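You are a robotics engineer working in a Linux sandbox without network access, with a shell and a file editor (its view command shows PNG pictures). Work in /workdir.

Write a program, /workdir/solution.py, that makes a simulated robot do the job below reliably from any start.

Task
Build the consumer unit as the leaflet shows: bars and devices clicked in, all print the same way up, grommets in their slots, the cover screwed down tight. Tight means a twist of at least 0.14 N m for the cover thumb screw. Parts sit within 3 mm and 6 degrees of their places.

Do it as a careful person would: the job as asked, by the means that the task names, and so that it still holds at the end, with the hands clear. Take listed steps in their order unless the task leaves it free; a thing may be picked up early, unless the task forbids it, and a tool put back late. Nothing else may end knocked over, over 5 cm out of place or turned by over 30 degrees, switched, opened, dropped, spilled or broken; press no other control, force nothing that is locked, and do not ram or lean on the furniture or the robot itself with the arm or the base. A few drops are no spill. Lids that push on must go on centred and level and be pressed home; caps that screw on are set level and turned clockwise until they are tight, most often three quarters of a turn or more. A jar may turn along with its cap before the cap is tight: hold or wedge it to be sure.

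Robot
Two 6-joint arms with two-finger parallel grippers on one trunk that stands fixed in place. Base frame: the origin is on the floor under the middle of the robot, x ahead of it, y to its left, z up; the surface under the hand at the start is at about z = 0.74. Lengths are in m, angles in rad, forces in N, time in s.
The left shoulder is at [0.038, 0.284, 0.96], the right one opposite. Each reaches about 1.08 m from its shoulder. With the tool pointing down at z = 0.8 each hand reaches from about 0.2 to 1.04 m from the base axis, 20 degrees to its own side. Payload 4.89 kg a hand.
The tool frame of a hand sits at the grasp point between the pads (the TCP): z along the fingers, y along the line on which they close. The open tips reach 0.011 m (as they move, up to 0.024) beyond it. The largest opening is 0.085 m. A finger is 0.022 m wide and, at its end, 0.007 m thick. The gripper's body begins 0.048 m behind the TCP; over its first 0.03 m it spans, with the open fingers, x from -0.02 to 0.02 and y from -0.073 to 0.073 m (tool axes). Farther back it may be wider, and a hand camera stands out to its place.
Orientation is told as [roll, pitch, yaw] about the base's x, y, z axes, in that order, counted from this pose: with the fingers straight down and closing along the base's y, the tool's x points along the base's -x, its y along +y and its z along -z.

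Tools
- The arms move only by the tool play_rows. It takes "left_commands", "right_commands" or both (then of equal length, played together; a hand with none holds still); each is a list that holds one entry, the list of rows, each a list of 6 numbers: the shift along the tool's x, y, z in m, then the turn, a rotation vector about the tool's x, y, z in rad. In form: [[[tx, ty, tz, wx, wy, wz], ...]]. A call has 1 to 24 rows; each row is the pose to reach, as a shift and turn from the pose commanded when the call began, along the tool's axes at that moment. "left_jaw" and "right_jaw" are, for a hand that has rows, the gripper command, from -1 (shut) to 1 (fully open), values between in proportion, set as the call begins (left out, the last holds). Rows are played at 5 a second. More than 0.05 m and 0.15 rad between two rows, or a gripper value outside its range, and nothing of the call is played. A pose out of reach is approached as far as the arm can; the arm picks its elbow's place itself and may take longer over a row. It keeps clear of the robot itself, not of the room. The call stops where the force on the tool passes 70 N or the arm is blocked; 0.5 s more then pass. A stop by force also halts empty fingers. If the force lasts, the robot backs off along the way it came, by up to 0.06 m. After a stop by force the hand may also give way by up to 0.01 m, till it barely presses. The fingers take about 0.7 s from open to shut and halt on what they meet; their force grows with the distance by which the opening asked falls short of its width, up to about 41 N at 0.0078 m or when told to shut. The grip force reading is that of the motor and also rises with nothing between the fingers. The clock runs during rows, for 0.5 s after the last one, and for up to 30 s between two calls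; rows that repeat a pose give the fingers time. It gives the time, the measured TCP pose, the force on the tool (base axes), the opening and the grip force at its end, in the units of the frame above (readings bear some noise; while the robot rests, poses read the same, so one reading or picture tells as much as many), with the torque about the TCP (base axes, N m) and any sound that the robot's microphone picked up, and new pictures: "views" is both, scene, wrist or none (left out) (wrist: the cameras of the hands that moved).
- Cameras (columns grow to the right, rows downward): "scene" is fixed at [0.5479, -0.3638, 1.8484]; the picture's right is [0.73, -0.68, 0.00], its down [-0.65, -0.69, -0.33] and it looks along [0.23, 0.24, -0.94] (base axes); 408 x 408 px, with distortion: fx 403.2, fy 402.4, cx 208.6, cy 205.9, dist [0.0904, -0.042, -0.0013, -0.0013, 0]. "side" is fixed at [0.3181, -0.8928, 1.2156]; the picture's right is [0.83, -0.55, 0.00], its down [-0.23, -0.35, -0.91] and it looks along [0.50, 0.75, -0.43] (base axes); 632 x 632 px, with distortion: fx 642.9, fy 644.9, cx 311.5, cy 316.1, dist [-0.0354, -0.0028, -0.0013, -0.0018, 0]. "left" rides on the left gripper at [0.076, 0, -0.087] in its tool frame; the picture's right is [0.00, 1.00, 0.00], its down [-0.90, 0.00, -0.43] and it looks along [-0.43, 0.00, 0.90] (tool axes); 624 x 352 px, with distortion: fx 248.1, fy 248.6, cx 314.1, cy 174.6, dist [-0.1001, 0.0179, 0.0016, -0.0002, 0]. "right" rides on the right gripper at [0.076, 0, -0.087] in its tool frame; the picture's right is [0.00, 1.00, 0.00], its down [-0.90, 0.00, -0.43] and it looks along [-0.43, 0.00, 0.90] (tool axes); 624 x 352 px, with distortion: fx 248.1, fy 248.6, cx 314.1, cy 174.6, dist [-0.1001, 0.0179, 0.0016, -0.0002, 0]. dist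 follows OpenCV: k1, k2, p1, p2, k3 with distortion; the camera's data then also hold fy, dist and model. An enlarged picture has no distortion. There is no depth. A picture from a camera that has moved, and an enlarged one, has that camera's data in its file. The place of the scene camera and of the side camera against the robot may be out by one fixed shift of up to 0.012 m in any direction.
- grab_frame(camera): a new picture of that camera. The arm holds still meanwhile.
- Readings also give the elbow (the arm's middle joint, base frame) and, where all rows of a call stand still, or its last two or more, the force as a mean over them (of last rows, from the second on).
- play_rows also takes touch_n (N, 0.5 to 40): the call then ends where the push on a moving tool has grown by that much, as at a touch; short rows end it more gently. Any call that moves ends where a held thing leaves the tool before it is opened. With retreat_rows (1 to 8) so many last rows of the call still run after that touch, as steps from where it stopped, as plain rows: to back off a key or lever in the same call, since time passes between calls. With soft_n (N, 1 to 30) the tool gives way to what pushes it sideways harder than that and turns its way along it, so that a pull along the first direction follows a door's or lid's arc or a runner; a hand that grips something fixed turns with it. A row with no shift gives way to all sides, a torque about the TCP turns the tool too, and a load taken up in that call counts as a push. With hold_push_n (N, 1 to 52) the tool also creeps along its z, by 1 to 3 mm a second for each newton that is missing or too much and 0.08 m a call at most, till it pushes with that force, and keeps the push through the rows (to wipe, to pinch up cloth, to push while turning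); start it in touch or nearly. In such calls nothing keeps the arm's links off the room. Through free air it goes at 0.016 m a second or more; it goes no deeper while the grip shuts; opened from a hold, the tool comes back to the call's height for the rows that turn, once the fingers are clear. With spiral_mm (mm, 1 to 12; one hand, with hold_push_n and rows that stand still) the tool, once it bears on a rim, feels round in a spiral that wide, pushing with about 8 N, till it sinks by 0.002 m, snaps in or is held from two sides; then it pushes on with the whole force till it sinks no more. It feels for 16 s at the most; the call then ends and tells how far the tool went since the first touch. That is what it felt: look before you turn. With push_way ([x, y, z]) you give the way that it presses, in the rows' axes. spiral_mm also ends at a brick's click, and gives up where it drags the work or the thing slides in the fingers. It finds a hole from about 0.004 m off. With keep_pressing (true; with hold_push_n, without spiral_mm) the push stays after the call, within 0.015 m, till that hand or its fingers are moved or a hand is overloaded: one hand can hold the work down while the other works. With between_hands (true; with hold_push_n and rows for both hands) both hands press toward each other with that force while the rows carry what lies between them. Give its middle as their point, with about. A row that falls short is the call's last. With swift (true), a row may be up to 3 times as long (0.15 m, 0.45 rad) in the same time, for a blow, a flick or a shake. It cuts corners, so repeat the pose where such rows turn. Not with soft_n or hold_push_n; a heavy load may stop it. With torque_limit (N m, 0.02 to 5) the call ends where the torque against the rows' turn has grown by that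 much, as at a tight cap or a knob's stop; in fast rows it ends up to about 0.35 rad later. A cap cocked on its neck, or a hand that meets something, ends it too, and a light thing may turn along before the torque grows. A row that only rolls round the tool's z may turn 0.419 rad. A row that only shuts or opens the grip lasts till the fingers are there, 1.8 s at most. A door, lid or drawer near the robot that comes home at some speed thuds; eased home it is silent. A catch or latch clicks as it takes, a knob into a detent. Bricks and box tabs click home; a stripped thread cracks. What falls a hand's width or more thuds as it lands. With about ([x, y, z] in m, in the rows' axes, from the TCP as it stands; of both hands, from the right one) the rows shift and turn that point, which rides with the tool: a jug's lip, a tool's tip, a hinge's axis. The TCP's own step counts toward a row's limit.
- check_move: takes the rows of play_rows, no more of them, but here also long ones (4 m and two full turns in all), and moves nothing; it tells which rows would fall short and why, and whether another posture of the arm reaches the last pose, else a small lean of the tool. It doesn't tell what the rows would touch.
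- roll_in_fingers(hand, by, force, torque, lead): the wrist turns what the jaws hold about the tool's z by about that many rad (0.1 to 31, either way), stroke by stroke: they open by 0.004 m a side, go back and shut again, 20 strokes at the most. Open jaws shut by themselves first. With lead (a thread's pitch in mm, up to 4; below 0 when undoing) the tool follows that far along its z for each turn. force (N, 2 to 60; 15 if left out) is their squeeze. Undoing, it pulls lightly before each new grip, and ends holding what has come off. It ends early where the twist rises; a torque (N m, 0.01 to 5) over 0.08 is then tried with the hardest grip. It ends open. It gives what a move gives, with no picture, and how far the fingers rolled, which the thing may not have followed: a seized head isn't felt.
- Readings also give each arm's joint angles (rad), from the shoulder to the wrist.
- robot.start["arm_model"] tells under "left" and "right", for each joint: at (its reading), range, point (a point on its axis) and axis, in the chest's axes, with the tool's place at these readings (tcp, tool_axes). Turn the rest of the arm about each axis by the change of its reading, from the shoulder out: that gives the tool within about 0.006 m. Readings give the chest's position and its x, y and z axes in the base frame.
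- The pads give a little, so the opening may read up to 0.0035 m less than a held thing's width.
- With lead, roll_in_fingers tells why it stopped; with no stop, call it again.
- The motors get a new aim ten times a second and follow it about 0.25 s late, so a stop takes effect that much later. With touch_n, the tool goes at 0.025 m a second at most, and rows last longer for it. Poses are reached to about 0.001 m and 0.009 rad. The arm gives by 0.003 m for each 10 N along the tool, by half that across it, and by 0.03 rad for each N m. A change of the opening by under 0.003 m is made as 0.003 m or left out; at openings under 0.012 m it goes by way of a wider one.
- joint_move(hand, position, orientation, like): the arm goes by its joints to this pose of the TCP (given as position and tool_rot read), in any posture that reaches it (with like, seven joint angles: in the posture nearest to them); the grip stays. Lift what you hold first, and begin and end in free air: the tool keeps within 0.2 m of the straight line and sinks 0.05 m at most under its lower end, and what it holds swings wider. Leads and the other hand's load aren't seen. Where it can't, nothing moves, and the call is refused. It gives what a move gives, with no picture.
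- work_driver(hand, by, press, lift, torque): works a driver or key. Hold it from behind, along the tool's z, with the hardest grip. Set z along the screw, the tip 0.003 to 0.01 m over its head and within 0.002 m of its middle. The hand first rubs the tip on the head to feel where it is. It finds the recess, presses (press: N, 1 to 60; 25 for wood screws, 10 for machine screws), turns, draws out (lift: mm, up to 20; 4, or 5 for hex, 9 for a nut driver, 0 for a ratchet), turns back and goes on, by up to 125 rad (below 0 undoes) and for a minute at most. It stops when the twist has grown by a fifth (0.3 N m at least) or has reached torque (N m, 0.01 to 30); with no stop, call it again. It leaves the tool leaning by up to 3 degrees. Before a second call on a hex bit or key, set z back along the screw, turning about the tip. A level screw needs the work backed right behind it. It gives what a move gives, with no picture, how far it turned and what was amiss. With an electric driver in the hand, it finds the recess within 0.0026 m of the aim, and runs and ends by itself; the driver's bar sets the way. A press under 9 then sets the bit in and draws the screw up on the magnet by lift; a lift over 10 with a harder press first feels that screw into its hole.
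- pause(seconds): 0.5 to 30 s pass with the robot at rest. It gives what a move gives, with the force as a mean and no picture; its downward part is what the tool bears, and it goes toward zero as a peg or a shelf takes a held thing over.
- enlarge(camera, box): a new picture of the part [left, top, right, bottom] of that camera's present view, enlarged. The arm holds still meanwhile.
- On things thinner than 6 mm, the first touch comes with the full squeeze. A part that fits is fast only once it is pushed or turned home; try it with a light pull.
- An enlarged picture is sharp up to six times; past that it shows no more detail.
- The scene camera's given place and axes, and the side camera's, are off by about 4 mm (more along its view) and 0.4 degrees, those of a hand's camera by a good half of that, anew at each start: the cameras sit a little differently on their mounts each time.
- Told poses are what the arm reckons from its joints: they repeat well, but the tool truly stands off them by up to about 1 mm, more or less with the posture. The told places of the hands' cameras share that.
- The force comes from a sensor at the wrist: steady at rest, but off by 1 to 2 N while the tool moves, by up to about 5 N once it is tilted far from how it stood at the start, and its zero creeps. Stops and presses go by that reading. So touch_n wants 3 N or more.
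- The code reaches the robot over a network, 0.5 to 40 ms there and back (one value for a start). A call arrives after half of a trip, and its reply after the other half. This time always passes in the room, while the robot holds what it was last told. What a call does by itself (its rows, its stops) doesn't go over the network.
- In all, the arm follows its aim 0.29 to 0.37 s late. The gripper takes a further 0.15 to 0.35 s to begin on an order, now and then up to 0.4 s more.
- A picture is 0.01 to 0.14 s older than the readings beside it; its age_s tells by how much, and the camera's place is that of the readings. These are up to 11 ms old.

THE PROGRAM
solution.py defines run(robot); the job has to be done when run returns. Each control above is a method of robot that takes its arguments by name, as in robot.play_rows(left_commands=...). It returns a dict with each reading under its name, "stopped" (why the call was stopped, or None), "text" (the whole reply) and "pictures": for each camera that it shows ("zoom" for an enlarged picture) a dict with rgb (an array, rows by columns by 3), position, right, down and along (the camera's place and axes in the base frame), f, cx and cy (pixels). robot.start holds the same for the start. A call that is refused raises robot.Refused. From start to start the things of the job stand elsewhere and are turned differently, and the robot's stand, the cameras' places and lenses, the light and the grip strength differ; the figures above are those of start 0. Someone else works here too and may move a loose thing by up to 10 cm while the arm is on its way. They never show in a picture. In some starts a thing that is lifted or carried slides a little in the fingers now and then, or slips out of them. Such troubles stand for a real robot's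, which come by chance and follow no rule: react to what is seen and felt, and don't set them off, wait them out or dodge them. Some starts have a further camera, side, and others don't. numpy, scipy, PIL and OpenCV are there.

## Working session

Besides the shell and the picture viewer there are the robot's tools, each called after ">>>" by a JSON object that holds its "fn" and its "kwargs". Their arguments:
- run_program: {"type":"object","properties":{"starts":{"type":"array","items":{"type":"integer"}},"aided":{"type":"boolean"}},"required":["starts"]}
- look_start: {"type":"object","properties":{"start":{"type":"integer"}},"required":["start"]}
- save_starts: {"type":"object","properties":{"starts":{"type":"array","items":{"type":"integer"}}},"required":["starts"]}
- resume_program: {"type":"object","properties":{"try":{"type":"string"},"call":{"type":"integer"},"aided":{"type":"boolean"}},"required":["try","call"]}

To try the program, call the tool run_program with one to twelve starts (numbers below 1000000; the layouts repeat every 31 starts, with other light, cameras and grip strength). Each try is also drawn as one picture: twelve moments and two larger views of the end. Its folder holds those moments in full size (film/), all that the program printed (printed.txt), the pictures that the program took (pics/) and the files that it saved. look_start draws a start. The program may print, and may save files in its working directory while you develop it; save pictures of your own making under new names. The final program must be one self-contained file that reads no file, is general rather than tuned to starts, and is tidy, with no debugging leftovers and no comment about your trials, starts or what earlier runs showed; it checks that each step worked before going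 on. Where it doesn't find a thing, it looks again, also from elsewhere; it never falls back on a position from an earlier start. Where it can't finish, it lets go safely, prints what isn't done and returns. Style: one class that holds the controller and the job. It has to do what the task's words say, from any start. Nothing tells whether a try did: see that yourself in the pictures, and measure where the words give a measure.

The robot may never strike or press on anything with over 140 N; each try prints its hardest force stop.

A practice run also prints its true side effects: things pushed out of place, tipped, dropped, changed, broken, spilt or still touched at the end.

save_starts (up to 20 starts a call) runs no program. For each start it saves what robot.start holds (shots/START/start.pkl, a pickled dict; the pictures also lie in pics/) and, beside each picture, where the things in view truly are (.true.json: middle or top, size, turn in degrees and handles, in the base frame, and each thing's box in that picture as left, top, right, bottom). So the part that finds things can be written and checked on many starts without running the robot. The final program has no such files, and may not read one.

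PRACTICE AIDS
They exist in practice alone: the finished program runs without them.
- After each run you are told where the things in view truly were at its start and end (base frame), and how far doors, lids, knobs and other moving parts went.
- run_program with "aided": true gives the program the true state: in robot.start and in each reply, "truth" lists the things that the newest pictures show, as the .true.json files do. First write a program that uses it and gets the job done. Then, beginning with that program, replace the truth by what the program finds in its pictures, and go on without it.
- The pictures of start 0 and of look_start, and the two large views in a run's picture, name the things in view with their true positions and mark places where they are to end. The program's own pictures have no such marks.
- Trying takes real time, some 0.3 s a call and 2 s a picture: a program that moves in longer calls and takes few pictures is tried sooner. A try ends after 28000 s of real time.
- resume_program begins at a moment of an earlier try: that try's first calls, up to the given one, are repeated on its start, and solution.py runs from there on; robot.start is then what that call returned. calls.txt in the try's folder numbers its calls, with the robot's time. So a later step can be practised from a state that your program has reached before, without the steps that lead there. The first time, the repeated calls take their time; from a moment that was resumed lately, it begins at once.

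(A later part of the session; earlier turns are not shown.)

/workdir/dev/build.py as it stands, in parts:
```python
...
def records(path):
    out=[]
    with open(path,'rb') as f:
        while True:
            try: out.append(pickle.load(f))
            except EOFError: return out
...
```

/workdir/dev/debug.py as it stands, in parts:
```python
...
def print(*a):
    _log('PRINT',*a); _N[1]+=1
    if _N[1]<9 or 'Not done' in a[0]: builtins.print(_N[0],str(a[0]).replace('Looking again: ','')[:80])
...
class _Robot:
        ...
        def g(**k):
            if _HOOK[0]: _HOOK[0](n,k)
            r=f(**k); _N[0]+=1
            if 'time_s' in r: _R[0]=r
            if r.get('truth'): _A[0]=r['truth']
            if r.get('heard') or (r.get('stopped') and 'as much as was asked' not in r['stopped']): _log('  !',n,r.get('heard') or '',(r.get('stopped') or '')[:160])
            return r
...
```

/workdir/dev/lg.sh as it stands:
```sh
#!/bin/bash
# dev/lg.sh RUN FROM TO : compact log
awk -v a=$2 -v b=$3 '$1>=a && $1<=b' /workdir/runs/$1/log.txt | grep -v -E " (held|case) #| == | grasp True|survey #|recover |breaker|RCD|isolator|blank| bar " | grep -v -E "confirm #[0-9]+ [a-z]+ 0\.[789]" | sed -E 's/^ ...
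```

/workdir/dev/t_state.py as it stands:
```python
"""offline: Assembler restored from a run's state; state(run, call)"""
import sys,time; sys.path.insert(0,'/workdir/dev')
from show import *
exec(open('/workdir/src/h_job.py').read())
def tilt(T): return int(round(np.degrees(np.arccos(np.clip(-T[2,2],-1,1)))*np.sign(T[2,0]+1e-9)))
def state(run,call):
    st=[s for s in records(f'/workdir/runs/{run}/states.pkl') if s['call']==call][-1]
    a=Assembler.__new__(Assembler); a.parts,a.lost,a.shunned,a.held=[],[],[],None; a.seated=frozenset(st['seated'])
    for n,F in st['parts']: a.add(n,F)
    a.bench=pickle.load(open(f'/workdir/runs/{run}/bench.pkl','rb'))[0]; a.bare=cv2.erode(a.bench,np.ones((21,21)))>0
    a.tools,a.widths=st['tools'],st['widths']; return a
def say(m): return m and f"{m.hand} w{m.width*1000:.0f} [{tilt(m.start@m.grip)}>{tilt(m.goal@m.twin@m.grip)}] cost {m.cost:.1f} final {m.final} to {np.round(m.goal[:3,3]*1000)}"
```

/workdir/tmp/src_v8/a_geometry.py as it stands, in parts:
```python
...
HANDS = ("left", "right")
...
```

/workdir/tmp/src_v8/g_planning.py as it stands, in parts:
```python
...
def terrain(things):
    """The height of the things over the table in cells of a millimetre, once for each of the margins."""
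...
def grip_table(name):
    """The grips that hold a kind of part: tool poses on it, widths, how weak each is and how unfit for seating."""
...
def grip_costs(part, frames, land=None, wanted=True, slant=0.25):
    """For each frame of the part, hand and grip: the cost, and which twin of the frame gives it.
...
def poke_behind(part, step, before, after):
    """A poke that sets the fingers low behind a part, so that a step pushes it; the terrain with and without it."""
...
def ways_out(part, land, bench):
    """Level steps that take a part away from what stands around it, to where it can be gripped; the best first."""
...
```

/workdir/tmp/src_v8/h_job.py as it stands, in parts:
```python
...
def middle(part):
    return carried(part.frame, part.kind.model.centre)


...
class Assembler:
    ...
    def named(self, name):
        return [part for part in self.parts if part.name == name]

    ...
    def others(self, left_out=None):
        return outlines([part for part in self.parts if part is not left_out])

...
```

>>> {"fn": "run_program", "kwargs": {"starts": [16,17,18,19,20,21,22,23,128,130,132,134]}}

```text
start 16: the program ran to its end; ended at 1612 s after 726 calls; force stops 0; side effects: none; picture: runs/024_start16/film.png
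truly, at the start (base frame, m): consumer unit case middle [0.907, 0.023, 0.767], turned -98.0 degrees; cable entry grommet middle [0.799, 0.199, 0.754], turned 28.0 degrees; cable entry grommet middle [0.679, 0.442, 0.754], turned 72.0 degrees; cable entry grommet middle [0.674, 0.187, 0.754], turned 113.0 degrees; consumer unit cover middle [0.946, 0.374, 0.751], turned -25.0 degrees; main isolator middle [0.712, -0.476, 0.758], turned -16.0 degrees; residual current device middle [0.701, -0.336, 0.758], turned 67.0 degrees; red plug-on breaker middle [0.922, -0.285, 0.777], turned -110.0 degrees; yellow plug-on breaker middle [0.84, -0.381, 0.777], turned -96.0 degrees; blue plug-on breaker middle [0.894, -0.197, 0.777], turned -81.0 degrees; blue plug-on breaker middle [0.831, -0.339, 0.777], turned -85.0 degrees; green plug-on breaker middle [0.942, -0.378, 0.777], turned -84.0 degrees; green plug-on breaker middle [0.755, -0.237, 0.777], turned -63.0 degrees; grey way blank middle [1.046, -0.311, 0.749], turned 9.0 degrees; grey way blank middle [0.867, -0.529, 0.749], turned -93.0 degrees; blue neutral bar middle [0.923, -0.438, 0.747], turned 115.0 degrees
truly, at the end (base frame, m): consumer unit case middle [0.85, 0.004, 0.767], turned -98.0 degrees; cable entry grommet middle [0.754, -0.043, 0.78], turned -97.0 degrees; cable entry grommet middle [0.771, 0.076, 0.78], turned 82.0 degrees; cable entry grommet middle [0.762, 0.016, 0.78], turned 82.0 degrees; consumer unit cover middle [0.85, 0.004, 0.797], turned -98.0 degrees; main isolator middle [0.862, 0.093, 0.783], turned -98.0 degrees; residual current device middle [0.857, 0.058, 0.783], turned -98.0 degrees; red plug-on breaker middle [0.853, 0.031, 0.783], turned -98.0 degrees; yellow plug-on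 breaker middle [0.851, 0.013, 0.783], turned -98.0 degrees; blue plug-on breaker middle [0.846, -0.022, 0.783], turned -98.0 degrees; blue plug-on breaker middle [0.848, -0.005, 0.783], turned -98.0 degrees; green plug-on breaker middle [0.841, -0.058, 0.783], turned -98.0 degrees; green plug-on breaker middle [0.844, -0.04, 0.783], turned -97.0 degrees; grey way blank middle [0.836, -0.094, 0.779], turned -98.0 degrees; grey way blank middle [0.839, -0.076, 0.779], turned -98.0 degrees; blue neutral bar middle [0.918, 0.045, 0.775], turned 82.0 degrees
75 the blue bar is not where it was.
393 the blue breaker slipped in the fingers.
514 the blank slipped in the fingers.
seated 18 troubles 3 real 2112

start 17: the program ran to its end; ended at 1406 s after 621 calls; force stops 0; side effects: none; picture: runs/024_start17/film.png
truly, at the start (base frame, m): consumer unit case middle [0.845, 0.085, 0.767], turned -83.0 degrees; cable entry grommet middle [0.642, 0.076, 0.754], turned 0.0 degrees; cable entry grommet middle [0.639, 0.334, 0.754], turned 87.0 degrees; cable entry grommet middle [0.689, 0.227, 0.754], turned -32.0 degrees; consumer unit cover middle [0.836, 0.424, 0.751], turned -130.0 degrees; main isolator middle [1.048, -0.307, 0.758], turned -154.0 degrees; residual current device middle [0.656, 0.001, 0.758], turned 65.0 degrees; red plug-on breaker middle [0.792, -0.143, 0.777], turned -110.0 degrees; yellow plug-on breaker middle [0.889, -0.247, 0.777], turned -101.0 degrees; blue plug-on breaker middle [0.895, -0.103, 0.777], turned -116.0 degrees; blue plug-on breaker middle [0.779, -0.34, 0.777], turned -66.0 degrees; green plug-on breaker middle [0.908, -0.332, 0.777], turned -69.0 degrees; green plug-on breaker middle [0.787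, -0.278, 0.777], turned -90.0 degrees; grey way blank middle [0.671, -0.261, 0.749], turned 177.0 degrees; grey way blank middle [0.736, -0.452, 0.749], turned 70.0 degrees; blue neutral bar middle [0.699, -0.152, 0.747], turned 72.0 degrees
truly, at the end (base frame, m): consumer unit case middle [0.818, -0.004, 0.767], turned -83.0 degrees; cable entry grommet middle [0.73, -0.013, 0.78], turned -83.0 degrees; cable entry grommet middle [0.724, 0.046, 0.78], turned 97.0 degrees; cable entry grommet middle [0.736, -0.073, 0.78], turned -83.0 degrees; consumer unit cover middle [0.818, -0.004, 0.797], turned -83.0 degrees; main isolator middle [0.808, 0.086, 0.783], turned -83.0 degrees; residual current device middle [0.812, 0.05, 0.783], turned -84.0 degrees; red plug-on breaker middle [0.815, 0.023, 0.783], turned -83.0 degrees; yellow plug-on breaker middle [0.817, 0.005, 0.783], turned -83.0 degrees; blue plug-on breaker middle [0.821, -0.03, 0.783], turned -83.0 degrees; blue plug-on breaker middle [0.819, -0.012, 0.783], turned -83.0 degrees; green plug-on breaker middle [0.825, -0.066, 0.783], turned -83.0 degrees; green plug-on breaker middle [0.823, -0.048, 0.783], turned -83.0 degrees; grey way blank middle [0.829, -0.102, 0.779], turned -83.0 degrees; grey way blank middle [0.827, -0.084, 0.779], turned -83.0 degrees; blue neutral bar middle [0.874, 0.053, 0.775], turned 97.0 degrees
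204 there was no way to take the isolator.
seated 18 troubles 1 real 1903

start 18: the program ran to its end; ended at 1590 s after 695 calls; force stops 0; side effects: none; picture: runs/024_start18/film.png
truly, at the start (base frame, m): consumer unit case middle [0.885, 0.119, 0.767], turned -86.0 degrees; cable entry grommet middle [0.765, 0.572, 0.754], turned 35.0 degrees; cable entry grommet middle [0.682, 0.404, 0.754], turned 123.0 degrees; cable entry grommet middle [0.718, 0.589, 0.754], turned -88.0 degrees; consumer unit cover middle [0.898, 0.422, 0.751], turned -90.0 degrees; main isolator middle [1.064, -0.299, 0.758], turned -86.0 degrees; residual current device middle [0.82, -0.065, 0.777], turned -90.0 degrees; red plug-on breaker middle [0.949, -0.151, 0.777], turned -81.0 degrees; yellow plug-on breaker middle [0.706, -0.175, 0.777], turned -77.0 degrees; blue plug-on breaker middle [0.924, -0.061, 0.777], turned -92.0 degrees; blue plug-on breaker middle [0.828, -0.197, 0.777], turned -58.0 degrees; green plug-on breaker middle [0.939, -0.247, 0.777], turned -115.0 degrees; green plug-on breaker middle [0.762, -0.121, 0.777], turned -101.0 degrees; grey way blank middle [0.922, -0.103, 0.773], turned -91.0 degrees; grey way blank middle [0.709, 0.008, 0.749], turned 44.0 degrees; blue neutral bar middle [0.733, 0.095, 0.747], turned -12.0 degrees
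truly, at the end (base frame, m): consumer unit case middle [0.817, -0.006, 0.767], turned -86.0 degrees; cable entry grommet middle [0.733, -0.072, 0.78], turned -86.0 degrees; cable entry grommet middle [0.725, 0.048, 0.78], turned 94.0 degrees; cable entry grommet middle [0.729, -0.012, 0.78], turned 94.0 degrees; consumer unit cover middle [0.818, -0.007, 0.797], turned -86.0 degrees; main isolator middle [0.811, 0.083, 0.783], turned -86.0 degrees; residual current device middle [0.814, 0.048, 0.783], turned -86.0 degrees; red plug-on breaker middle [0.816, 0.021, 0.783], turned -86.0 degrees; yellow plug-on breaker middle [0.817, 0.003, 0.783], turned -86.0 degrees; blue plug-on breaker middle [0.819, -0.033, 0.783], turned -86.0 degrees; blue plug-on breaker middle [0.818, -0.015, 0.783], turned -86.0 degrees; green plug-on breaker middle [0.822, -0.069, 0.783], turned -86.0 degrees; green plug-on breaker middle [0.821, -0.051, 0.783], turned -86.0 degrees; grey way blank middle [0.823, -0.087, 0.779], turned -86.0 degrees; grey way blank middle [0.825, -0.105, 0.779], turned -86.0 degrees; blue neutral bar middle [0.876, 0.048, 0.775], turned 94.0 degrees
173 the grommet slipped in the fingers.
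546 the cover slipped in the fingers.
seated 18 troubles 2 real 2038

start 19: the program ran to its end; ended at 1512 s after 676 calls; force stops 0; side effects: none; picture: runs/024_start19/film.png
truly, at the start (base frame, m): consumer unit case middle [0.859, 0.051, 0.767], turned -93.0 degrees; cable entry grommet middle [0.663, 0.346, 0.754], turned -138.0 degrees; cable entry grommet middle [0.683, 0.245, 0.754], turned 46.0 degrees; cable entry grommet middle [0.66, 0.012, 0.754], turned -176.0 degrees; consumer unit cover middle [0.967, 0.421, 0.751], turned -171.0 degrees; main isolator middle [0.917, -0.475, 0.758], turned -75.0 degrees; residual current device middle [0.664, -0.083, 0.758], turned 118.0 degrees; red plug-on breaker middle [0.889, -0.21, 0.777], turned -62.0 degrees; yellow plug-on breaker middle [0.768, -0.339, 0.777], turned -93.0 degrees; blue plug-on breaker middle [0.797, -0.128, 0.777], turned -90.0 degrees; blue plug-on breaker middle [0.759, -0.289, 0.777], turned -94.0 degrees; green plug-on breaker middle [0.89, -0.295, 0.777], turned -89.0 degrees; green plug-on breaker middle [0.777, -0.204, 0.777], turned -63.0 degrees; grey way blank middle [0.767, -0.464, 0.749], turned -180.0 degrees; grey way blank middle [0.872, -0.363, 0.749], turned -34.0 degrees; blue neutral bar middle [0.657, -0.192, 0.747], turned 147.0 degrees
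truly, at the end (base frame, m): consumer unit case middle [0.822, 0.043, 0.767], turned -93.0 degrees; cable entry grommet middle [0.736, 0.108, 0.78], turned -93.0 degrees; cable entry grommet middle [0.734, 0.047, 0.78], turned 87.0 degrees; cable entry grommet middle [0.73, -0.012, 0.78], turned 88.0 degrees; consumer unit cover middle [0.821, 0.043, 0.797], turned -93.0 degrees; main isolator middle [0.826, 0.133, 0.783], turned -93.0 degrees; residual current device middle [0.824, 0.097, 0.783], turned -92.0 degrees; red plug-on breaker middle [0.823, 0.07, 0.783], turned -93.0 degrees; yellow plug-on breaker middle [0.822, 0.052, 0.783], turned -93.0 degrees; blue plug-on breaker middle [0.82, 0.016, 0.783], turned -93.0 degrees; blue plug-on breaker middle [0.821, 0.034, 0.783], turned -93.0 degrees; green plug-on breaker middle [0.819, -0.02, 0.783], turned -93.0 degrees; green plug-on breaker middle [0.819, -0.002, 0.783], turned -93.0 degrees; grey way blank middle [0.817, -0.056, 0.779], turned -93.0 degrees; grey way blank middle [0.818, -0.038, 0.779], turned -93.0 degrees; blue neutral bar middle [0.886, 0.09, 0.775], turned 88.0 degrees
177 the grommet slipped in the fingers.
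553 the screw slipped in the fingers.
seated 18 troubles 2 real 2000

start 20: the program ran to its end; ended at 2708 s after 1294 calls; force stops 0; side effects: none; picture: runs/024_start20/film.png
truly, at the start (base frame, m): consumer unit case middle [0.856, 0.023, 0.767], turned -89.0 degrees; cable entry grommet middle [0.683, 0.272, 0.754], turned -136.0 degrees; cable entry grommet middle [0.818, 0.2, 0.754], turned -48.0 degrees; cable entry grommet middle [0.695, 0.505, 0.754], turned 180.0 degrees; consumer unit cover middle [0.938, 0.39, 0.751], turned -94.0 degrees; main isolator middle [1.074, -0.404, 0.758], turned -155.0 degrees; residual current device middle [0.716, 0.045, 0.758], turned 152.0 degrees; red plug-on breaker middle [0.868, -0.258, 0.777], turned -74.0 degrees; yellow plug-on breaker middle [0.863, -0.383, 0.777], turned -85.0 degrees; blue plug-on breaker middle [0.892, -0.146, 0.777], turned -99.0 degrees; blue plug-on breaker middle [0.778, -0.328, 0.777], turned -64.0 degrees; green plug-on breaker middle [0.892, -0.308, 0.777], turned -81.0 degrees; green plug-on breaker middle [0.706, -0.246, 0.777], turned -57.0 degrees; grey way blank middle [0.914, -0.198, 0.773], turned -100.0 degrees; grey way blank middle [0.916, -0.458, 0.749], turned 176.0 degrees; blue neutral bar middle [0.665, -0.376, 0.747], turned 119.0 degrees
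truly, at the end (base frame, m): consumer unit case middle [0.818, 0.025, 0.767], turned -88.0 degrees; cable entry grommet middle [0.728, 0.082, 0.78], turned -88.0 degrees; cable entry grommet middle [0.733, -0.039, 0.78], turned -87.0 degrees; cable entry grommet middle [0.73, 0.021, 0.78], turned -88.0 degrees; consumer unit cover middle [0.818, 0.025, 0.797], turned -88.0 degrees; main isolator middle [0.815, 0.115, 0.783], turned -87.0 degrees; residual current device middle [0.816, 0.079, 0.783], turned -87.0 degrees; red plug-on breaker middle [0.817, 0.052, 0.783], turned -88.0 degrees; yellow plug-on breaker middle [0.818, 0.034, 0.783], turned -88.0 degrees; blue plug-on breaker middle [0.819, -0.002, 0.783], turned -87.0 degrees; blue plug-on breaker middle [0.819, 0.016, 0.783], turned -88.0 degrees; green plug-on breaker middle [0.821, -0.038, 0.783], turned -88.0 degrees; green plug-on breaker middle [0.82, -0.02, 0.783], turned -88.0 degrees; grey way blank middle [0.822, -0.056, 0.779], turned -87.0 degrees; grey way blank middle [0.822, -0.074, 0.779], turned -88.0 degrees; blue neutral bar middle [0.878, 0.078, 0.775], turned 92.0 degrees
37 the blue bar is not where it was.
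268 there was no way to take the isolator.
306 there was no way to take the isolator.
344 there was no way to take the isolator.
382 there was no way to take the isolator.
420 there was no way to take the isolator.
458 there was no way to take the isolator.
495 there was no way to take the isolator.
seated 18 troubles 16 real 3153

start 21: the program ran to its end; ended at 1743 s after 776 calls; force stops 0; side effects: none; picture: runs/024_start21/film.png
truly, at the start (base frame, m): consumer unit case middle [0.877, 0.15, 0.767], turned -87.0 degrees; cable entry grommet middle [0.737, 0.156, 0.754], turned 75.0 degrees; cable entry grommet middle [0.674, 0.295, 0.754], turned -134.0 degrees; cable entry grommet middle [0.802, 0.367, 0.754], turned 76.0 degrees; consumer unit cover middle [1.022, 0.504, 0.751], turned -48.0 degrees; main isolator middle [1.044, -0.251, 0.758], turned 73.0 degrees; residual current device middle [0.719, 0.045, 0.758], turned -179.0 degrees; red plug-on breaker middle [0.817, -0.08, 0.777], turned -88.0 degrees; yellow plug-on breaker middle [0.839, -0.238, 0.777], turned -101.0 degrees; blue plug-on breaker middle [0.988, -0.036, 0.777], turned -89.0 degrees; blue plug-on breaker middle [0.859, -0.169, 0.777], turned -91.0 degrees; green plug-on breaker middle [0.99, -0.118, 0.777], turned -97.0 degrees; green plug-on breaker middle [0.848, -0.121, 0.777], turned -87.0 degrees; grey way blank middle [0.75, -0.157, 0.749], turned 14.0 degrees; grey way blank middle [0.915, -0.323, 0.749], turned 28.0 degrees; blue neutral bar middle [0.67, -0.153, 0.747], turned 83.0 degrees
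truly, at the end (base frame, m): consumer unit case middle [0.823, 0.013, 0.767], turned -88.0 degrees; cable entry grommet middle [0.736, -0.05, 0.78], turned -88.0 degrees; cable entry grommet middle [0.732, 0.07, 0.78], turned -88.0 degrees; cable entry grommet middle [0.735, 0.01, 0.78], turned -88.0 degrees; consumer unit cover middle [0.823, 0.014, 0.797], turned -88.0 degrees; main isolator middle [0.819, 0.103, 0.783], turned -88.0 degrees; residual current device middle [0.821, 0.067, 0.783], turned -88.0 degrees; red plug-on breaker middle [0.822, 0.04, 0.783], turned -87.0 degrees; yellow plug-on breaker middle [0.822, 0.022, 0.783], turned -88.0 degrees; blue plug-on breaker middle [0.824, -0.014, 0.783], turned -88.0 degrees; blue plug-on breaker middle [0.823, 0.004, 0.783], turned -88.0 degrees; green plug-on breaker middle [0.825, -0.05, 0.783], turned -88.0 degrees; green plug-on breaker middle [0.825, -0.032, 0.783], turned -87.0 degrees; grey way blank middle [0.826, -0.068, 0.779], turned -88.0 degrees; grey way blank middle [0.827, -0.086, 0.779], turned -87.0 degrees; blue neutral bar middle [0.883, 0.066, 0.775], turned 93.0 degrees
282 the red breaker slipped in the fingers.
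416 the blue breaker slipped in the fingers.
seated 18 troubles 2 real 2195

start 22: the program ran to its end; ended at 1695 s after 763 calls; force stops 0; side effects: none; picture: runs/024_start22/film.png
truly, at the start (base frame, m): consumer unit case middle [0.835, 0.054, 0.767], turned -99.0 degrees; cable entry grommet middle [0.752, 0.472, 0.754], turned 97.0 degrees; cable entry grommet middle [0.695, 0.344, 0.754], turned -4.0 degrees; cable entry grommet middle [0.628, 0.106, 0.754], turned 21.0 degrees; consumer unit cover middle [0.998, 0.38, 0.751], turned -166.0 degrees; main isolator middle [1.02, -0.318, 0.758], turned 158.0 degrees; residual current device middle [1.049, -0.448, 0.758], turned 42.0 degrees; red plug-on breaker middle [0.759, -0.143, 0.777], turned -97.0 degrees; yellow plug-on breaker middle [0.889, -0.357, 0.777], turned -96.0 degrees; blue plug-on breaker middle [0.878, -0.168, 0.777], turned -111.0 degrees; blue plug-on breaker middle [0.756, -0.327, 0.777], turned -88.0 degrees; green plug-on breaker middle [0.887, -0.222, 0.777], turned -83.0 degrees; green plug-on breaker middle [0.761, -0.251, 0.777], turned -60.0 degrees; grey way blank middle [0.88, -0.442, 0.749], turned 106.0 degrees; grey way blank middle [0.663, -0.365, 0.749], turned 0.0 degrees; blue neutral bar middle [0.67, -0.009, 0.747], turned 153.0 degrees
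truly, at the end (base frame, m): consumer unit case middle [0.835, 0.054, 0.767], turned -99.0 degrees; cable entry grommet middle [0.739, 0.008, 0.78], turned 81.0 degrees; cable entry grommet middle [0.757, 0.127, 0.78], turned -99.0 degrees; cable entry grommet middle [0.748, 0.067, 0.78], turned 81.0 degrees; consumer unit cover middle [0.835, 0.054, 0.797], turned -98.0 degrees; main isolator middle [0.849, 0.143, 0.783], turned -99.0 degrees; residual current device middle [0.843, 0.107, 0.783], turned -99.0 degrees; red plug-on breaker middle [0.839, 0.081, 0.783], turned -99.0 degrees; yellow plug-on breaker middle [0.837, 0.063, 0.783], turned -99.0 degrees; blue plug-on breaker middle [0.831, 0.027, 0.783], turned -99.0 degrees; blue plug-on breaker middle [0.834, 0.045, 0.783], turned -99.0 degrees; green plug-on breaker middle [0.826, -0.008, 0.783], turned -99.0 degrees; green plug-on breaker middle [0.828, 0.009, 0.783], turned -99.0 degrees; grey way blank middle [0.82, -0.044, 0.779], turned -99.0 degrees; grey way blank middle [0.823, -0.026, 0.779], turned -99.0 degrees; blue neutral bar middle [0.904, 0.094, 0.775], turned 82.0 degrees
136 the green bar slipped in the fingers.
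496 the green breaker slipped in the fingers.
684 there was no way to take the screw.
seated 18 troubles 3 real 2159

start 23: the program ran to its end; ended at 1530 s after 669 calls; force stops 0; side effects: none; picture: runs/024_start23/film.png
truly, at the start (base frame, m): consumer unit case middle [0.882, 0.052, 0.767], turned -95.0 degrees; cable entry grommet middle [0.696, 0.347, 0.754], turned 153.0 degrees; cable entry grommet middle [0.684, 0.232, 0.754], turned 173.0 degrees; cable entry grommet middle [0.688, 0.028, 0.754], turned 149.0 degrees; consumer unit cover middle [0.934, 0.346, 0.751], turned 173.0 degrees; main isolator middle [0.83, -0.434, 0.758], turned -32.0 degrees; residual current device middle [0.703, -0.434, 0.758], turned 69.0 degrees; red plug-on breaker middle [0.945, -0.207, 0.777], turned -104.0 degrees; yellow plug-on breaker middle [0.906, -0.35, 0.777], turned -87.0 degrees; blue plug-on breaker middle [0.921, -0.158, 0.777], turned -87.0 degrees; blue plug-on breaker middle [0.844, -0.295, 0.777], turned -99.0 degrees; green plug-on breaker middle [1.074, -0.287, 0.777], turned -59.0 degrees; green plug-on breaker middle [0.783, -0.186, 0.777], turned -120.0 degrees; grey way blank middle [0.983, -0.435, 0.749], turned 30.0 degrees; grey way blank middle [0.698, -0.285, 0.749], turned -171.0 degrees; blue neutral bar middle [0.718, -0.089, 0.747], turned -131.0 degrees
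truly, at the end (base frame, m): consumer unit case middle [0.843, 0.02, 0.767], turned -97.0 degrees; cable entry grommet middle [0.764, 0.091, 0.78], turned -97.0 degrees; cable entry grommet middle [0.756, 0.032, 0.78], turned 83.0 degrees; cable entry grommet middle [0.748, -0.028, 0.78], turned 83.0 degrees; consumer unit cover middle [0.843, 0.02, 0.797], turned -97.0 degrees; main isolator middle [0.855, 0.109, 0.783], turned -97.0 degrees; residual current device middle [0.85, 0.073, 0.783], turned -97.0 degrees; red plug-on breaker middle [0.847, 0.047, 0.783], turned -97.0 degrees; yellow plug-on breaker middle [0.844, 0.029, 0.783], turned -97.0 degrees; blue plug-on breaker middle [0.84, -0.007, 0.783], turned -97.0 degrees; blue plug-on breaker middle [0.842, 0.011, 0.783], turned -97.0 degrees; green plug-on breaker middle [0.835, -0.043, 0.783], turned -97.0 degrees; green plug-on breaker middle [0.837, -0.025, 0.783], turned -97.0 degrees; grey way blank middle [0.833, -0.061, 0.779], turned -97.0 degrees; grey way blank middle [0.83, -0.078, 0.779], turned -98.0 degrees; blue neutral bar middle [0.911, 0.061, 0.775], turned 82.0 degrees
426 the blank met something over its seat.
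552 the screw slipped in the fingers.
seated 18 troubles 2 real 2046

start 128: the program ran to its end; ended at 1539 s after 649 calls; force stops 0; side effects: none; picture: runs/024_start128/film.png
truly, at the start (base frame, m): consumer unit case middle [0.856, -0.014, 0.767], turned 95.0 degrees; cable entry grommet middle [0.635, 0.317, 0.754], turned 80.0 degrees; cable entry grommet middle [0.67, 0.009, 0.754], turned 150.0 degrees; cable entry grommet middle [0.718, -0.029, 0.754], turned -84.0 degrees; consumer unit cover middle [0.782, 0.348, 0.751], turned -88.0 degrees; main isolator middle [0.7, -0.476, 0.758], turned -137.0 degrees; residual current device middle [0.965, -0.492, 0.758], turned 172.0 degrees; red plug-on breaker middle [0.778, -0.239, 0.777], turned -83.0 degrees; yellow plug-on breaker middle [0.866, -0.308, 0.777], turned -100.0 degrees; blue plug-on breaker middle [0.931, -0.21, 0.777], turned -83.0 degrees; blue plug-on breaker middle [0.75, -0.374, 0.777], turned -105.0 degrees; green plug-on breaker middle [0.886, -0.369, 0.777], turned -72.0 degrees; green plug-on breaker middle [0.769, -0.318, 0.777], turned -91.0 degrees; grey way blank middle [0.648, -0.104, 0.749], turned 9.0 degrees; grey way blank middle [0.671, -0.237, 0.749], turned -115.0 degrees; blue neutral bar middle [0.592, -0.204, 0.747], turned -89.0 degrees
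truly, at the end (base frame, m): consumer unit case middle [0.827, -0.041, 0.767], turned 95.0 degrees; cable entry grommet middle [0.922, -0.092, 0.78], turned 95.0 degrees; cable entry grommet middle [0.916, -0.033, 0.78], turned 95.0 degrees; cable entry grommet middle [0.91, 0.027, 0.78], turned -85.0 degrees; consumer unit cover middle [0.828, -0.041, 0.797], turned 95.0 degrees; main isolator middle [0.836, -0.131, 0.783], turned 95.0 degrees; residual current device middle [0.833, -0.095, 0.783], turned 95.0 degrees; red plug-on breaker middle [0.83, -0.068, 0.783], turned 95.0 degrees; yellow plug-on breaker middle [0.828, -0.05, 0.783], turned 95.0 degrees; blue plug-on breaker middle [0.825, -0.015, 0.783], turned 95.0 degrees; blue plug-on breaker middle [0.827, -0.032, 0.783], turned 95.0 degrees; green plug-on breaker middle [0.822, 0.021, 0.783], turned 95.0 degrees; green plug-on breaker middle [0.823, 0.003, 0.783], turned 96.0 degrees; grey way blank middle [0.82, 0.039, 0.779], turned 95.0 degrees; grey way blank middle [0.818, 0.057, 0.779], turned 95.0 degrees; blue neutral bar middle [0.77, -0.097, 0.775], turned -85.0 degrees
seated 18 troubles 0 real 2029

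start 130: the program ran to its end; ended at 1608 s after 713 calls; force stops 0; side effects: none; picture: runs/024_start130/film.png
truly, at the start (base frame, m): consumer unit case middle [0.903, 0.141, 0.767], turned -96.0 degrees; cable entry grommet middle [0.722, 0.555, 0.754], turned -168.0 degrees; cable entry grommet middle [0.773, 0.332, 0.754], turned 39.0 degrees; cable entry grommet middle [0.717, 0.43, 0.754], turned -137.0 degrees; consumer unit cover middle [0.905, 0.444, 0.751], turned -91.0 degrees; main isolator middle [0.728, -0.383, 0.758], turned 24.0 degrees; residual current device middle [0.834, -0.048, 0.777], turned -78.0 degrees; red plug-on breaker middle [1.008, -0.141, 0.777], turned -59.0 degrees; yellow plug-on breaker middle [0.793, -0.275, 0.777], turned -87.0 degrees; blue plug-on breaker middle [0.961, -0.07, 0.777], turned -108.0 degrees; blue plug-on breaker middle [0.819, -0.21, 0.777], turned -66.0 degrees; green plug-on breaker middle [1.048, -0.216, 0.777], turned -67.0 degrees; green plug-on breaker middle [0.813, -0.126, 0.777], turned -63.0 degrees; grey way blank middle [0.696, 0.155, 0.749], turned 90.0 degrees; grey way blank middle [0.697, -0.126, 0.749], turned 95.0 degrees; blue neutral bar middle [0.678, -0.267, 0.747], turned -43.0 degrees
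truly, at the end (base frame, m): consumer unit case middle [0.815, 0.056, 0.767], turned -96.0 degrees; cable entry grommet middle [0.727, 0.066, 0.78], turned 84.0 degrees; cable entry grommet middle [0.721, 0.006, 0.78], turned 84.0 degrees; cable entry grommet middle [0.734, 0.125, 0.78], turned -96.0 degrees; consumer unit cover middle [0.815, 0.056, 0.797], turned -96.0 degrees; main isolator middle [0.824, 0.146, 0.783], turned -96.0 degrees; residual current device middle [0.82, 0.11, 0.783], turned -96.0 degrees; red plug-on breaker middle [0.818, 0.083, 0.783], turned -96.0 degrees; yellow plug-on breaker middle [0.816, 0.065, 0.783], turned -96.0 degrees; blue plug-on breaker middle [0.812, 0.029, 0.783], turned -96.0 degrees; blue plug-on breaker middle [0.814, 0.047, 0.783], turned -96.0 degrees; green plug-on breaker middle [0.808, -0.006, 0.783], turned -96.0 degrees; green plug-on breaker middle [0.81, 0.012, 0.783], turned -96.0 degrees; grey way blank middle [0.805, -0.042, 0.779], turned -96.0 degrees; grey way blank middle [0.807, -0.024, 0.779], turned -96.0 degrees; blue neutral bar middle [0.882, 0.1, 0.775], turned 84.0 degrees
42 the blue bar slipped in the fingers.
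seated 18 troubles 1 real 2072

start 132: the program ran to its end; ended at 1759 s after 765 calls; force stops 0; side effects: none; picture: runs/024_start132/film.png
truly, at the start (base frame, m): consumer unit case middle [0.85, 0.08, 0.767], turned -90.0 degrees; cable entry grommet middle [0.747, 0.28, 0.754], turned 173.0 degrees; cable entry grommet middle [0.637, 0.526, 0.754], turned 125.0 degrees; cable entry grommet middle [0.659, 0.312, 0.754], turned 154.0 degrees; consumer unit cover middle [0.839, 0.476, 0.751], turned -90.0 degrees; main isolator middle [1.068, -0.334, 0.758], turned -88.0 degrees; residual current device middle [0.664, 0.041, 0.758], turned -141.0 degrees; red plug-on breaker middle [0.883, -0.208, 0.777], turned -99.0 degrees; yellow plug-on breaker middle [0.793, -0.308, 0.777], turned -77.0 degrees; blue plug-on breaker middle [0.872, -0.093, 0.777], turned -96.0 degrees; blue plug-on breaker middle [0.697, -0.245, 0.777], turned -66.0 degrees; green plug-on breaker middle [0.975, -0.135, 0.777], turned -80.0 degrees; green plug-on breaker middle [0.736, -0.142, 0.777], turned -107.0 degrees; grey way blank middle [0.867, -0.159, 0.749], turned 89.0 degrees; grey way blank middle [0.632, -0.152, 0.749], turned 2.0 degrees; blue neutral bar middle [0.688, -0.072, 0.747], turned 28.0 degrees
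truly, at the end (base frame, m): consumer unit case middle [0.803, 0.063, 0.767], turned -90.0 degrees; cable entry grommet middle [0.715, 0.004, 0.78], turned 90.0 degrees; cable entry grommet middle [0.715, 0.124, 0.78], turned 90.0 degrees; cable entry grommet middle [0.715, 0.064, 0.78], turned 90.0 degrees; consumer unit cover middle [0.804, 0.063, 0.797], turned -90.0 degrees; main isolator middle [0.804, 0.153, 0.783], turned -90.0 degrees; residual current device middle [0.804, 0.117, 0.783], turned -90.0 degrees; red plug-on breaker middle [0.803, 0.09, 0.783], turned -90.0 degrees; yellow plug-on breaker middle [0.803, 0.072, 0.783], turned -90.0 degrees; blue plug-on breaker middle [0.803, 0.036, 0.783], turned -90.0 degrees; blue plug-on breaker middle [0.803, 0.054, 0.783], turned -90.0 degrees; green plug-on breaker middle [0.803, 0.0, 0.783], turned -90.0 degrees; green plug-on breaker middle [0.803, 0.018, 0.783], turned -90.0 degrees; grey way blank middle [0.803, -0.018, 0.779], turned -90.0 degrees; grey way blank middle [0.803, -0.036, 0.779], turned -90.0 degrees; blue neutral bar middle [0.866, 0.113, 0.775], turned 90.0 degrees
32 a blue breaker is not found.
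85 the blue bar is not where it was.
685 the screw is not where it was.
seated 18 troubles 3 real 2285

start 134: the program ran to its end; ended at 2162 s after 924 calls; force stops 0; side effects: none; picture: runs/024_start134/film.png
truly, at the start (base frame, m): consumer unit case middle [0.861, -0.013, 0.767], turned -94.0 degrees; cable entry grommet middle [0.628, 0.163, 0.754], turned 108.0 degrees; cable entry grommet middle [0.733, 0.161, 0.754], turned 143.0 degrees; cable entry grommet middle [0.739, -0.009, 0.754], turned -91.0 degrees; consumer unit cover middle [0.845, 0.332, 0.751], turned -89.0 degrees; main isolator middle [0.705, -0.521, 0.758], turned 31.0 degrees; residual current device middle [0.663, -0.402, 0.758], turned -72.0 degrees; red plug-on breaker middle [0.868, -0.307, 0.777], turned -101.0 degrees; yellow plug-on breaker middle [0.828, -0.412, 0.777], turned -79.0 degrees; blue plug-on breaker middle [0.934, -0.19, 0.777], turned -102.0 degrees; blue plug-on breaker middle [0.768, -0.346, 0.777], turned -87.0 degrees; green plug-on breaker middle [0.935, -0.377, 0.777], turned -90.0 degrees; green plug-on breaker middle [0.714, -0.27, 0.777], turned -85.0 degrees; grey way blank middle [0.672, -0.173, 0.749], turned -166.0 degrees; grey way blank middle [0.881, -0.526, 0.749], turned 160.0 degrees; blue neutral bar middle [0.7, -0.07, 0.747], turned 144.0 degrees
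truly, at the end (base frame, m): consumer unit case middle [0.852, -0.032, 0.767], turned -94.0 degrees; cable entry grommet middle [0.768, 0.035, 0.78], turned 86.0 degrees; cable entry grommet middle [0.764, -0.025, 0.78], turned 86.0 degrees; cable entry grommet middle [0.76, -0.085, 0.78], turned 86.0 degrees; consumer unit cover middle [0.852, -0.032, 0.797], turned -94.0 degrees; main isolator middle [0.858, 0.058, 0.783], turned -94.0 degrees; residual current device middle [0.856, 0.022, 0.783], turned -94.0 degrees; red plug-on breaker middle [0.854, -0.005, 0.783], turned -94.0 degrees; yellow plug-on breaker middle [0.852, -0.023, 0.783], turned -94.0 degrees; blue plug-on breaker middle [0.85, -0.058, 0.783], turned -94.0 degrees; blue plug-on breaker middle [0.851, -0.04, 0.783], turned -94.0 degrees; green plug-on breaker middle [0.847, -0.094, 0.783], turned -94.0 degrees; green plug-on breaker middle [0.849, -0.076, 0.783], turned -94.0 degrees; grey way blank middle [0.846, -0.112, 0.779], turned -94.0 degrees; grey way blank middle [0.845, -0.13, 0.779], turned -94.0 degrees; blue neutral bar middle [0.917, 0.014, 0.775], turned -95.0 degrees
32 a grommet is not found.
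115 the blue bar is not where it was.
218 the blue bar is not where it was.
293 the green bar slipped in the fingers.
seated 18 troubles 4 real 2751
```

```bash
cd /workdir; cp -r src tmp/src_v8; ls runs/024_start20 runs/024_start20/film; for s in 16 17 18 19 20 21 22 23 128 130 132 134; do echo -n "$s: "; grep -E " roll " runs/024_start$s/log.txt | awk '{printf "%s%s ", substr($5,1,1), $8}'; grep -c "Not done" runs/024_start$s/log.txt; done; dev/lg.sh 024_start20 255 900 170 >/dev/null; grep -E "draw_out|  to |PRINT|move iso" runs/024_start20/log.txt | cut -c1-130 | sed -E 's/ +/ /g' | head -60
```

```text
runs/024_start20:
bench.pkl
calls.txt
film
film.png
log.txt
looks.pkl
pics
printed.txt
solution.py
states.pkl

runs/024_start20/film:
00_0s.png
01_82s.png
02_142s.png
03_243s.png
04_389s.png
05_616s.png
06_945s.png
07_1231s.png
08_1520s.png
09_1781s.png
10_2191s.png
11_2708s.png
16: F88.7] F86.2] T86.2] F88.6] F83.7] T84.4] 0
17: F87.7] F85.7] T85.4] F88.0] F86.1] T85.0] 0
18: F88.4] F85.7] T85.5] F87.5] F85.2] T85.4] 0
19: F87.8] F85.5] T85.3] F89.4] F86.1] T84.7] 0
20: F87.8] F86.6] T85.2] F88.2] F85.7] T85.3] 0
21: F87.8] F85.9] T86.2] F87.5] F86.2] T84.9] 0
22: F87.6] F85.6] T85.7] F88.6] F85.1] T84.3] 0
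23: F87.7] F86.2] T85.6] F87.2] F84.9] T85.4] 0
128: F88.3] F84.6] T85.0] F89.3] F86.5] T85.3] 0
130: F88.7] F86.0] T86.0] F89.1] F85.5] T85.5] 0
132: F88.3] F87.0] T86.3] F89.0] F85.7] T84.9] 0
134: F85.7] F85.1] T84.1] F88.8] F86.3] T85.5] 0
 37 81 PRINT Looking again: the blue bar is not where it was.
 262 532 draw_out isolator at [1073.7 -404.9 757.7]
 268 555 to [1033.7 -335.6 757.7]
 268 555 PRINT Looking again: there was no way to take the isolator.
 300 600 draw_out isolator at [1050.2 -337.3 757.8]
 306 628 to [1032.5 -319.6 757.8]
 306 628 PRINT Looking again: there was no way to take the isolator.
 338 671 draw_out isolator at [1036.2 -320.8 757.8]
 344 697 to [1048.7 -342.4 757.8]
 344 697 PRINT Looking again: there was no way to take the isolator.
 376 742 draw_out isolator at [1049.8 -336.2 757.8]
 382 769 to [1032.1 -318.5 757.8]
 382 769 PRINT Looking again: there was no way to take the isolator.
 414 811 draw_out isolator at [1036.0 -319.7 757.8]
 420 832 to [1048.5 -341.3 757.8]
 420 832 PRINT Looking again: there was no way to take the isolator.
 453 884 draw_out isolator at [1049.9 -335.8 757.8]
 458 904 to [1032.3 -318.1 757.8]
 458 904 PRINT Looking again: there was no way to take the isolator.
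 490 950 draw_out isolator at [1040.2 -318.2 757.7]
 495 974 to [1052.7 -339.9 757.7]
 495 974 PRINT Looking again: there was no way to take the isolator.
 527 1017 draw_out isolator at [1048.4 -331.3 757.7]
 533 1040 to [1030.8 -313.7 757.7]
 533 1040 PRINT Looking again: there was no way to take the isolator.
 575 1116 draw_out isolator at [1039.2 -315.3 757.8]
 581 1139 to [1051.7 -337.0 757.8]
 581 1139 PRINT Looking again: there was no way to take the isolator.
 613 1184 draw_out isolator at [1048.1 -328.6 757.7]
 619 1209 to [1030.4 -310.9 757.7]
 619 1209 PRINT Looking again: there was no way to take the isolator.
 651 1255 draw_out isolator at [1037.6 -313.1 757.7]
 657 1276 to [1044.1 -337.3 757.7]
 657 1276 PRINT Looking again: there was no way to take the isolator.
 691 1336 draw_out isolator at [1044.2 -332.8 757.8]
 696 1354 to [1026.5 -315.1 757.8]
 696 1354 PRINT Looking again: there was no way to take the isolator.
 728 1396 draw_out isolator at [1034.0 -317.8 757.8]
 734 1421 to [1040.5 -341.9 757.8]
 734 1421 PRINT Looking again: there was no way to take the isolator.
 768 1480 draw_out isolator at [1041.5 -336.8 757.8]
 776 1508 to [1028.6 -385.1 757.8]
 776 1508 PRINT Looking again: there was no way to take the isolator.
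 808 1553 move isolator right w 46 tilt 30 > 30 cost 10.6 from [1006.4 -402.4 757.7] tip [-4.3 -34.5 23.0]
 827 1599 move isolator right w 45 tilt 60 > -30 cost 4.7 final from [726.4 -469.9 757.8] tip [-4.0 0.0 55.3]
1214 2433 PRINT Looking again: the fingers did not get hold of the screw.
```

View /workdir/runs/024_start20/film.png

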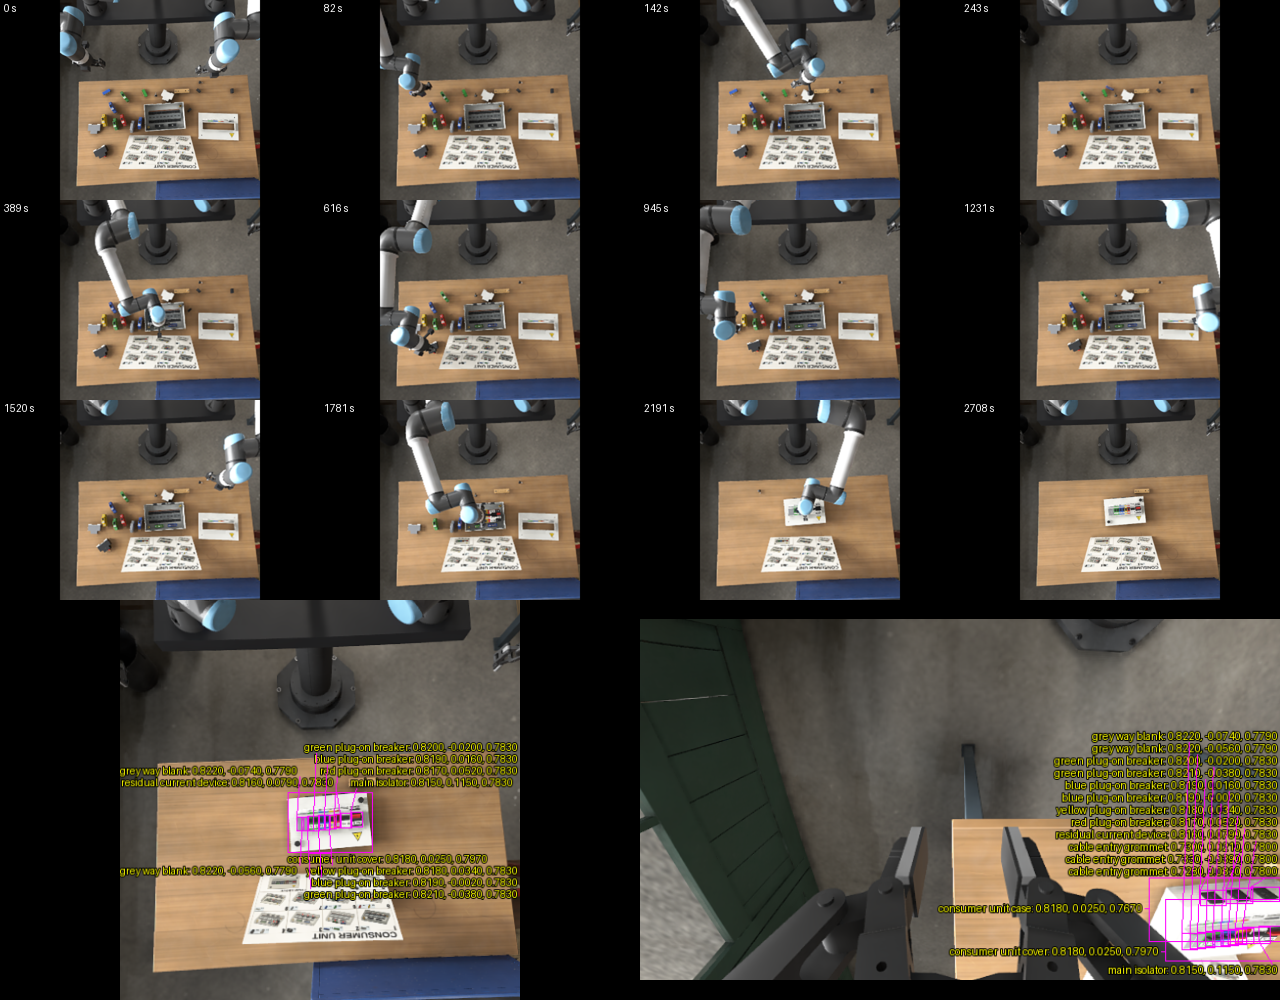

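```bash
cd /workdir && cat > tmp/x11.py <<'EOF'
import sys; sys.path.insert(0,'/workdir/dev')
from t_state import *
for run,call in (('024_start20',262),('024_start20',300),('024_start20',338),('024_start20',808),('024_start17',198)):
    calls=[s['call'] for s in records(f'/workdir/runs/{run}/states.pkl')]; call=min(calls,key=lambda c:abs(c-call))
    a=state(run,call); p=a.named('isolator')[0]; land=terrain(a.others(p)); g=grip_table('isolator')
    print(run,call,'at',np.round(middle(p)*1000),'x',np.round(p.frame[:3,0],2),'z',np.round(p.frame[:3,2],2))
    for l,t in ((None,'free'),(land,'land')):
        c=grip_costs(p,[p.frame],l)[0][0]; ok=np.argwhere(c<np.inf)
        print('  ',t,len(ok),[(HANDS[h][0],round(g.widths[i]*1000),tilt(p.frame@g.tools[i]),round(c[h,i]+g.weakness[i],1)) for h,i in sorted(ok,key=lambda x:c[x[0],x[1]]+g.weakness[x[1]])[:6]])
    t=time.time(); steps=ways_out(p,land,a.bench); print('  ways',np.round(steps[:6,:2]*1000).tolist(),round(time.time()-t,1))
    before=terrain(a.others()); print('  behind',[(k,np.round(s[:2]*1000).tolist()) for k,s in enumerate(steps[:40]) if poke_behind(p,s,before,land)][:5])
EOF
python3 tmp/x11.py; python3 dev/show.py 024_start20 $(grep -m2 -A1 "survey" runs/024_start20/log.txt >/dev/null; echo 12 13)
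```

```text
024_start20 262 at [1074. -405.  758.] x [0. 0. 1.] z [ 0.9   0.43 -0.  ]
   free 0 []
   land 0 []
  ways [[-69.0, 40.0], [-77.0, 21.0], [-80.0, 0.0], [-48.0, 13.0], [-43.0, 25.0], [-50.0, 0.0]] 0.1
  behind [(25, [-40.0, 69.0]), (26, [-21.0, 77.0]), (27, [-25.0, 43.0]), (28, [0.0, 80.0]), (29, [-13.0, 48.0])]
024_start20 300 at [1050. -337.  758.] x [ 0. -0.  1.] z [ 0.98  0.21 -0.  ]
   free 0 []
   land 0 []
  ways [[-69.0, -40.0], [-80.0, 0.0], [-57.0, -57.0], [-77.0, -21.0], [-48.0, 13.0], [-50.0, 0.0]] 0.1
  behind [(13, [-18.0, 18.0]), (15, [-12.0, 22.0]), (20, [-6.0, 24.0]), (22, [0.0, 25.0]), (26, [22.0, 12.0])]
024_start20 338 at [1036. -321.  758.] x [ 0. -0.  1.] z [ 0.99  0.15 -0.  ]
   free 0 []
   land 0 []
  ways [[-57.0, -57.0], [-69.0, -40.0], [-77.0, 21.0], [-77.0, -21.0], [-80.0, 0.0], [-48.0, -13.0]] 0.1
  behind [(21, [13.0, -22.0]), (23, [18.0, -18.0]), (24, [22.0, -13.0]), (25, [24.0, -6.0]), (26, [-18.0, 18.0])]
024_start20 808 at [1036. -381.  758.] x [0. 0. 1.] z [ 0.81  0.58 -0.  ]
   free 10 [('r', 46, 30, np.float64(1.4)), ('r', 46, 30, np.float64(1.7)), ('r', 46, -30, np.float64(1.8)), ('r', 46, 45, np.float64(2.0)), ('r', 46, -30, np.float64(2.1)), ('r', 46, 45, np.float64(2.5))]
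   land 6 [('r', 46, 30, np.float64(1.4)), ('r', 46, 30, np.float64(1.7)), ('r', 46, -30, np.float64(1.8)), ('r', 46, 45, np.float64(2.0)), ('r', 46, -30, np.float64(2.1)), ('r', 46, 45, np.float64(3.2))]
  ways [[-48.0, 13.0], [-43.0, 25.0], [-22.0, 12.0], [-24.0, 6.0], [-18.0, 18.0], [-25.0, 0.0]] 0.1
  behind [(4, [-18.0, 18.0]), (6, [-12.0, 22.0]), (9, [-6.0, 24.0]), (13, [0.0, 25.0]), (14, [-13.0, -22.0])]
024_start17 198 at [1047. -308.  758.] x [0. 0. 1.] z [ 0.9   0.44 -0.  ]
   free 0 []
   land 0 []
  ways [[-22.0, -13.0], [-24.0, -6.0], [-13.0, -22.0], [-6.0, -24.0], [-50.0, 0.0], [-40.0, -69.0]] 0.1
  behind [(2, [-13.0, -22.0]), (3, [-6.0, -24.0]), (7, [-35.0, 35.0]), (8, [-21.0, -77.0]), (13, [-25.0, 43.0])]
```

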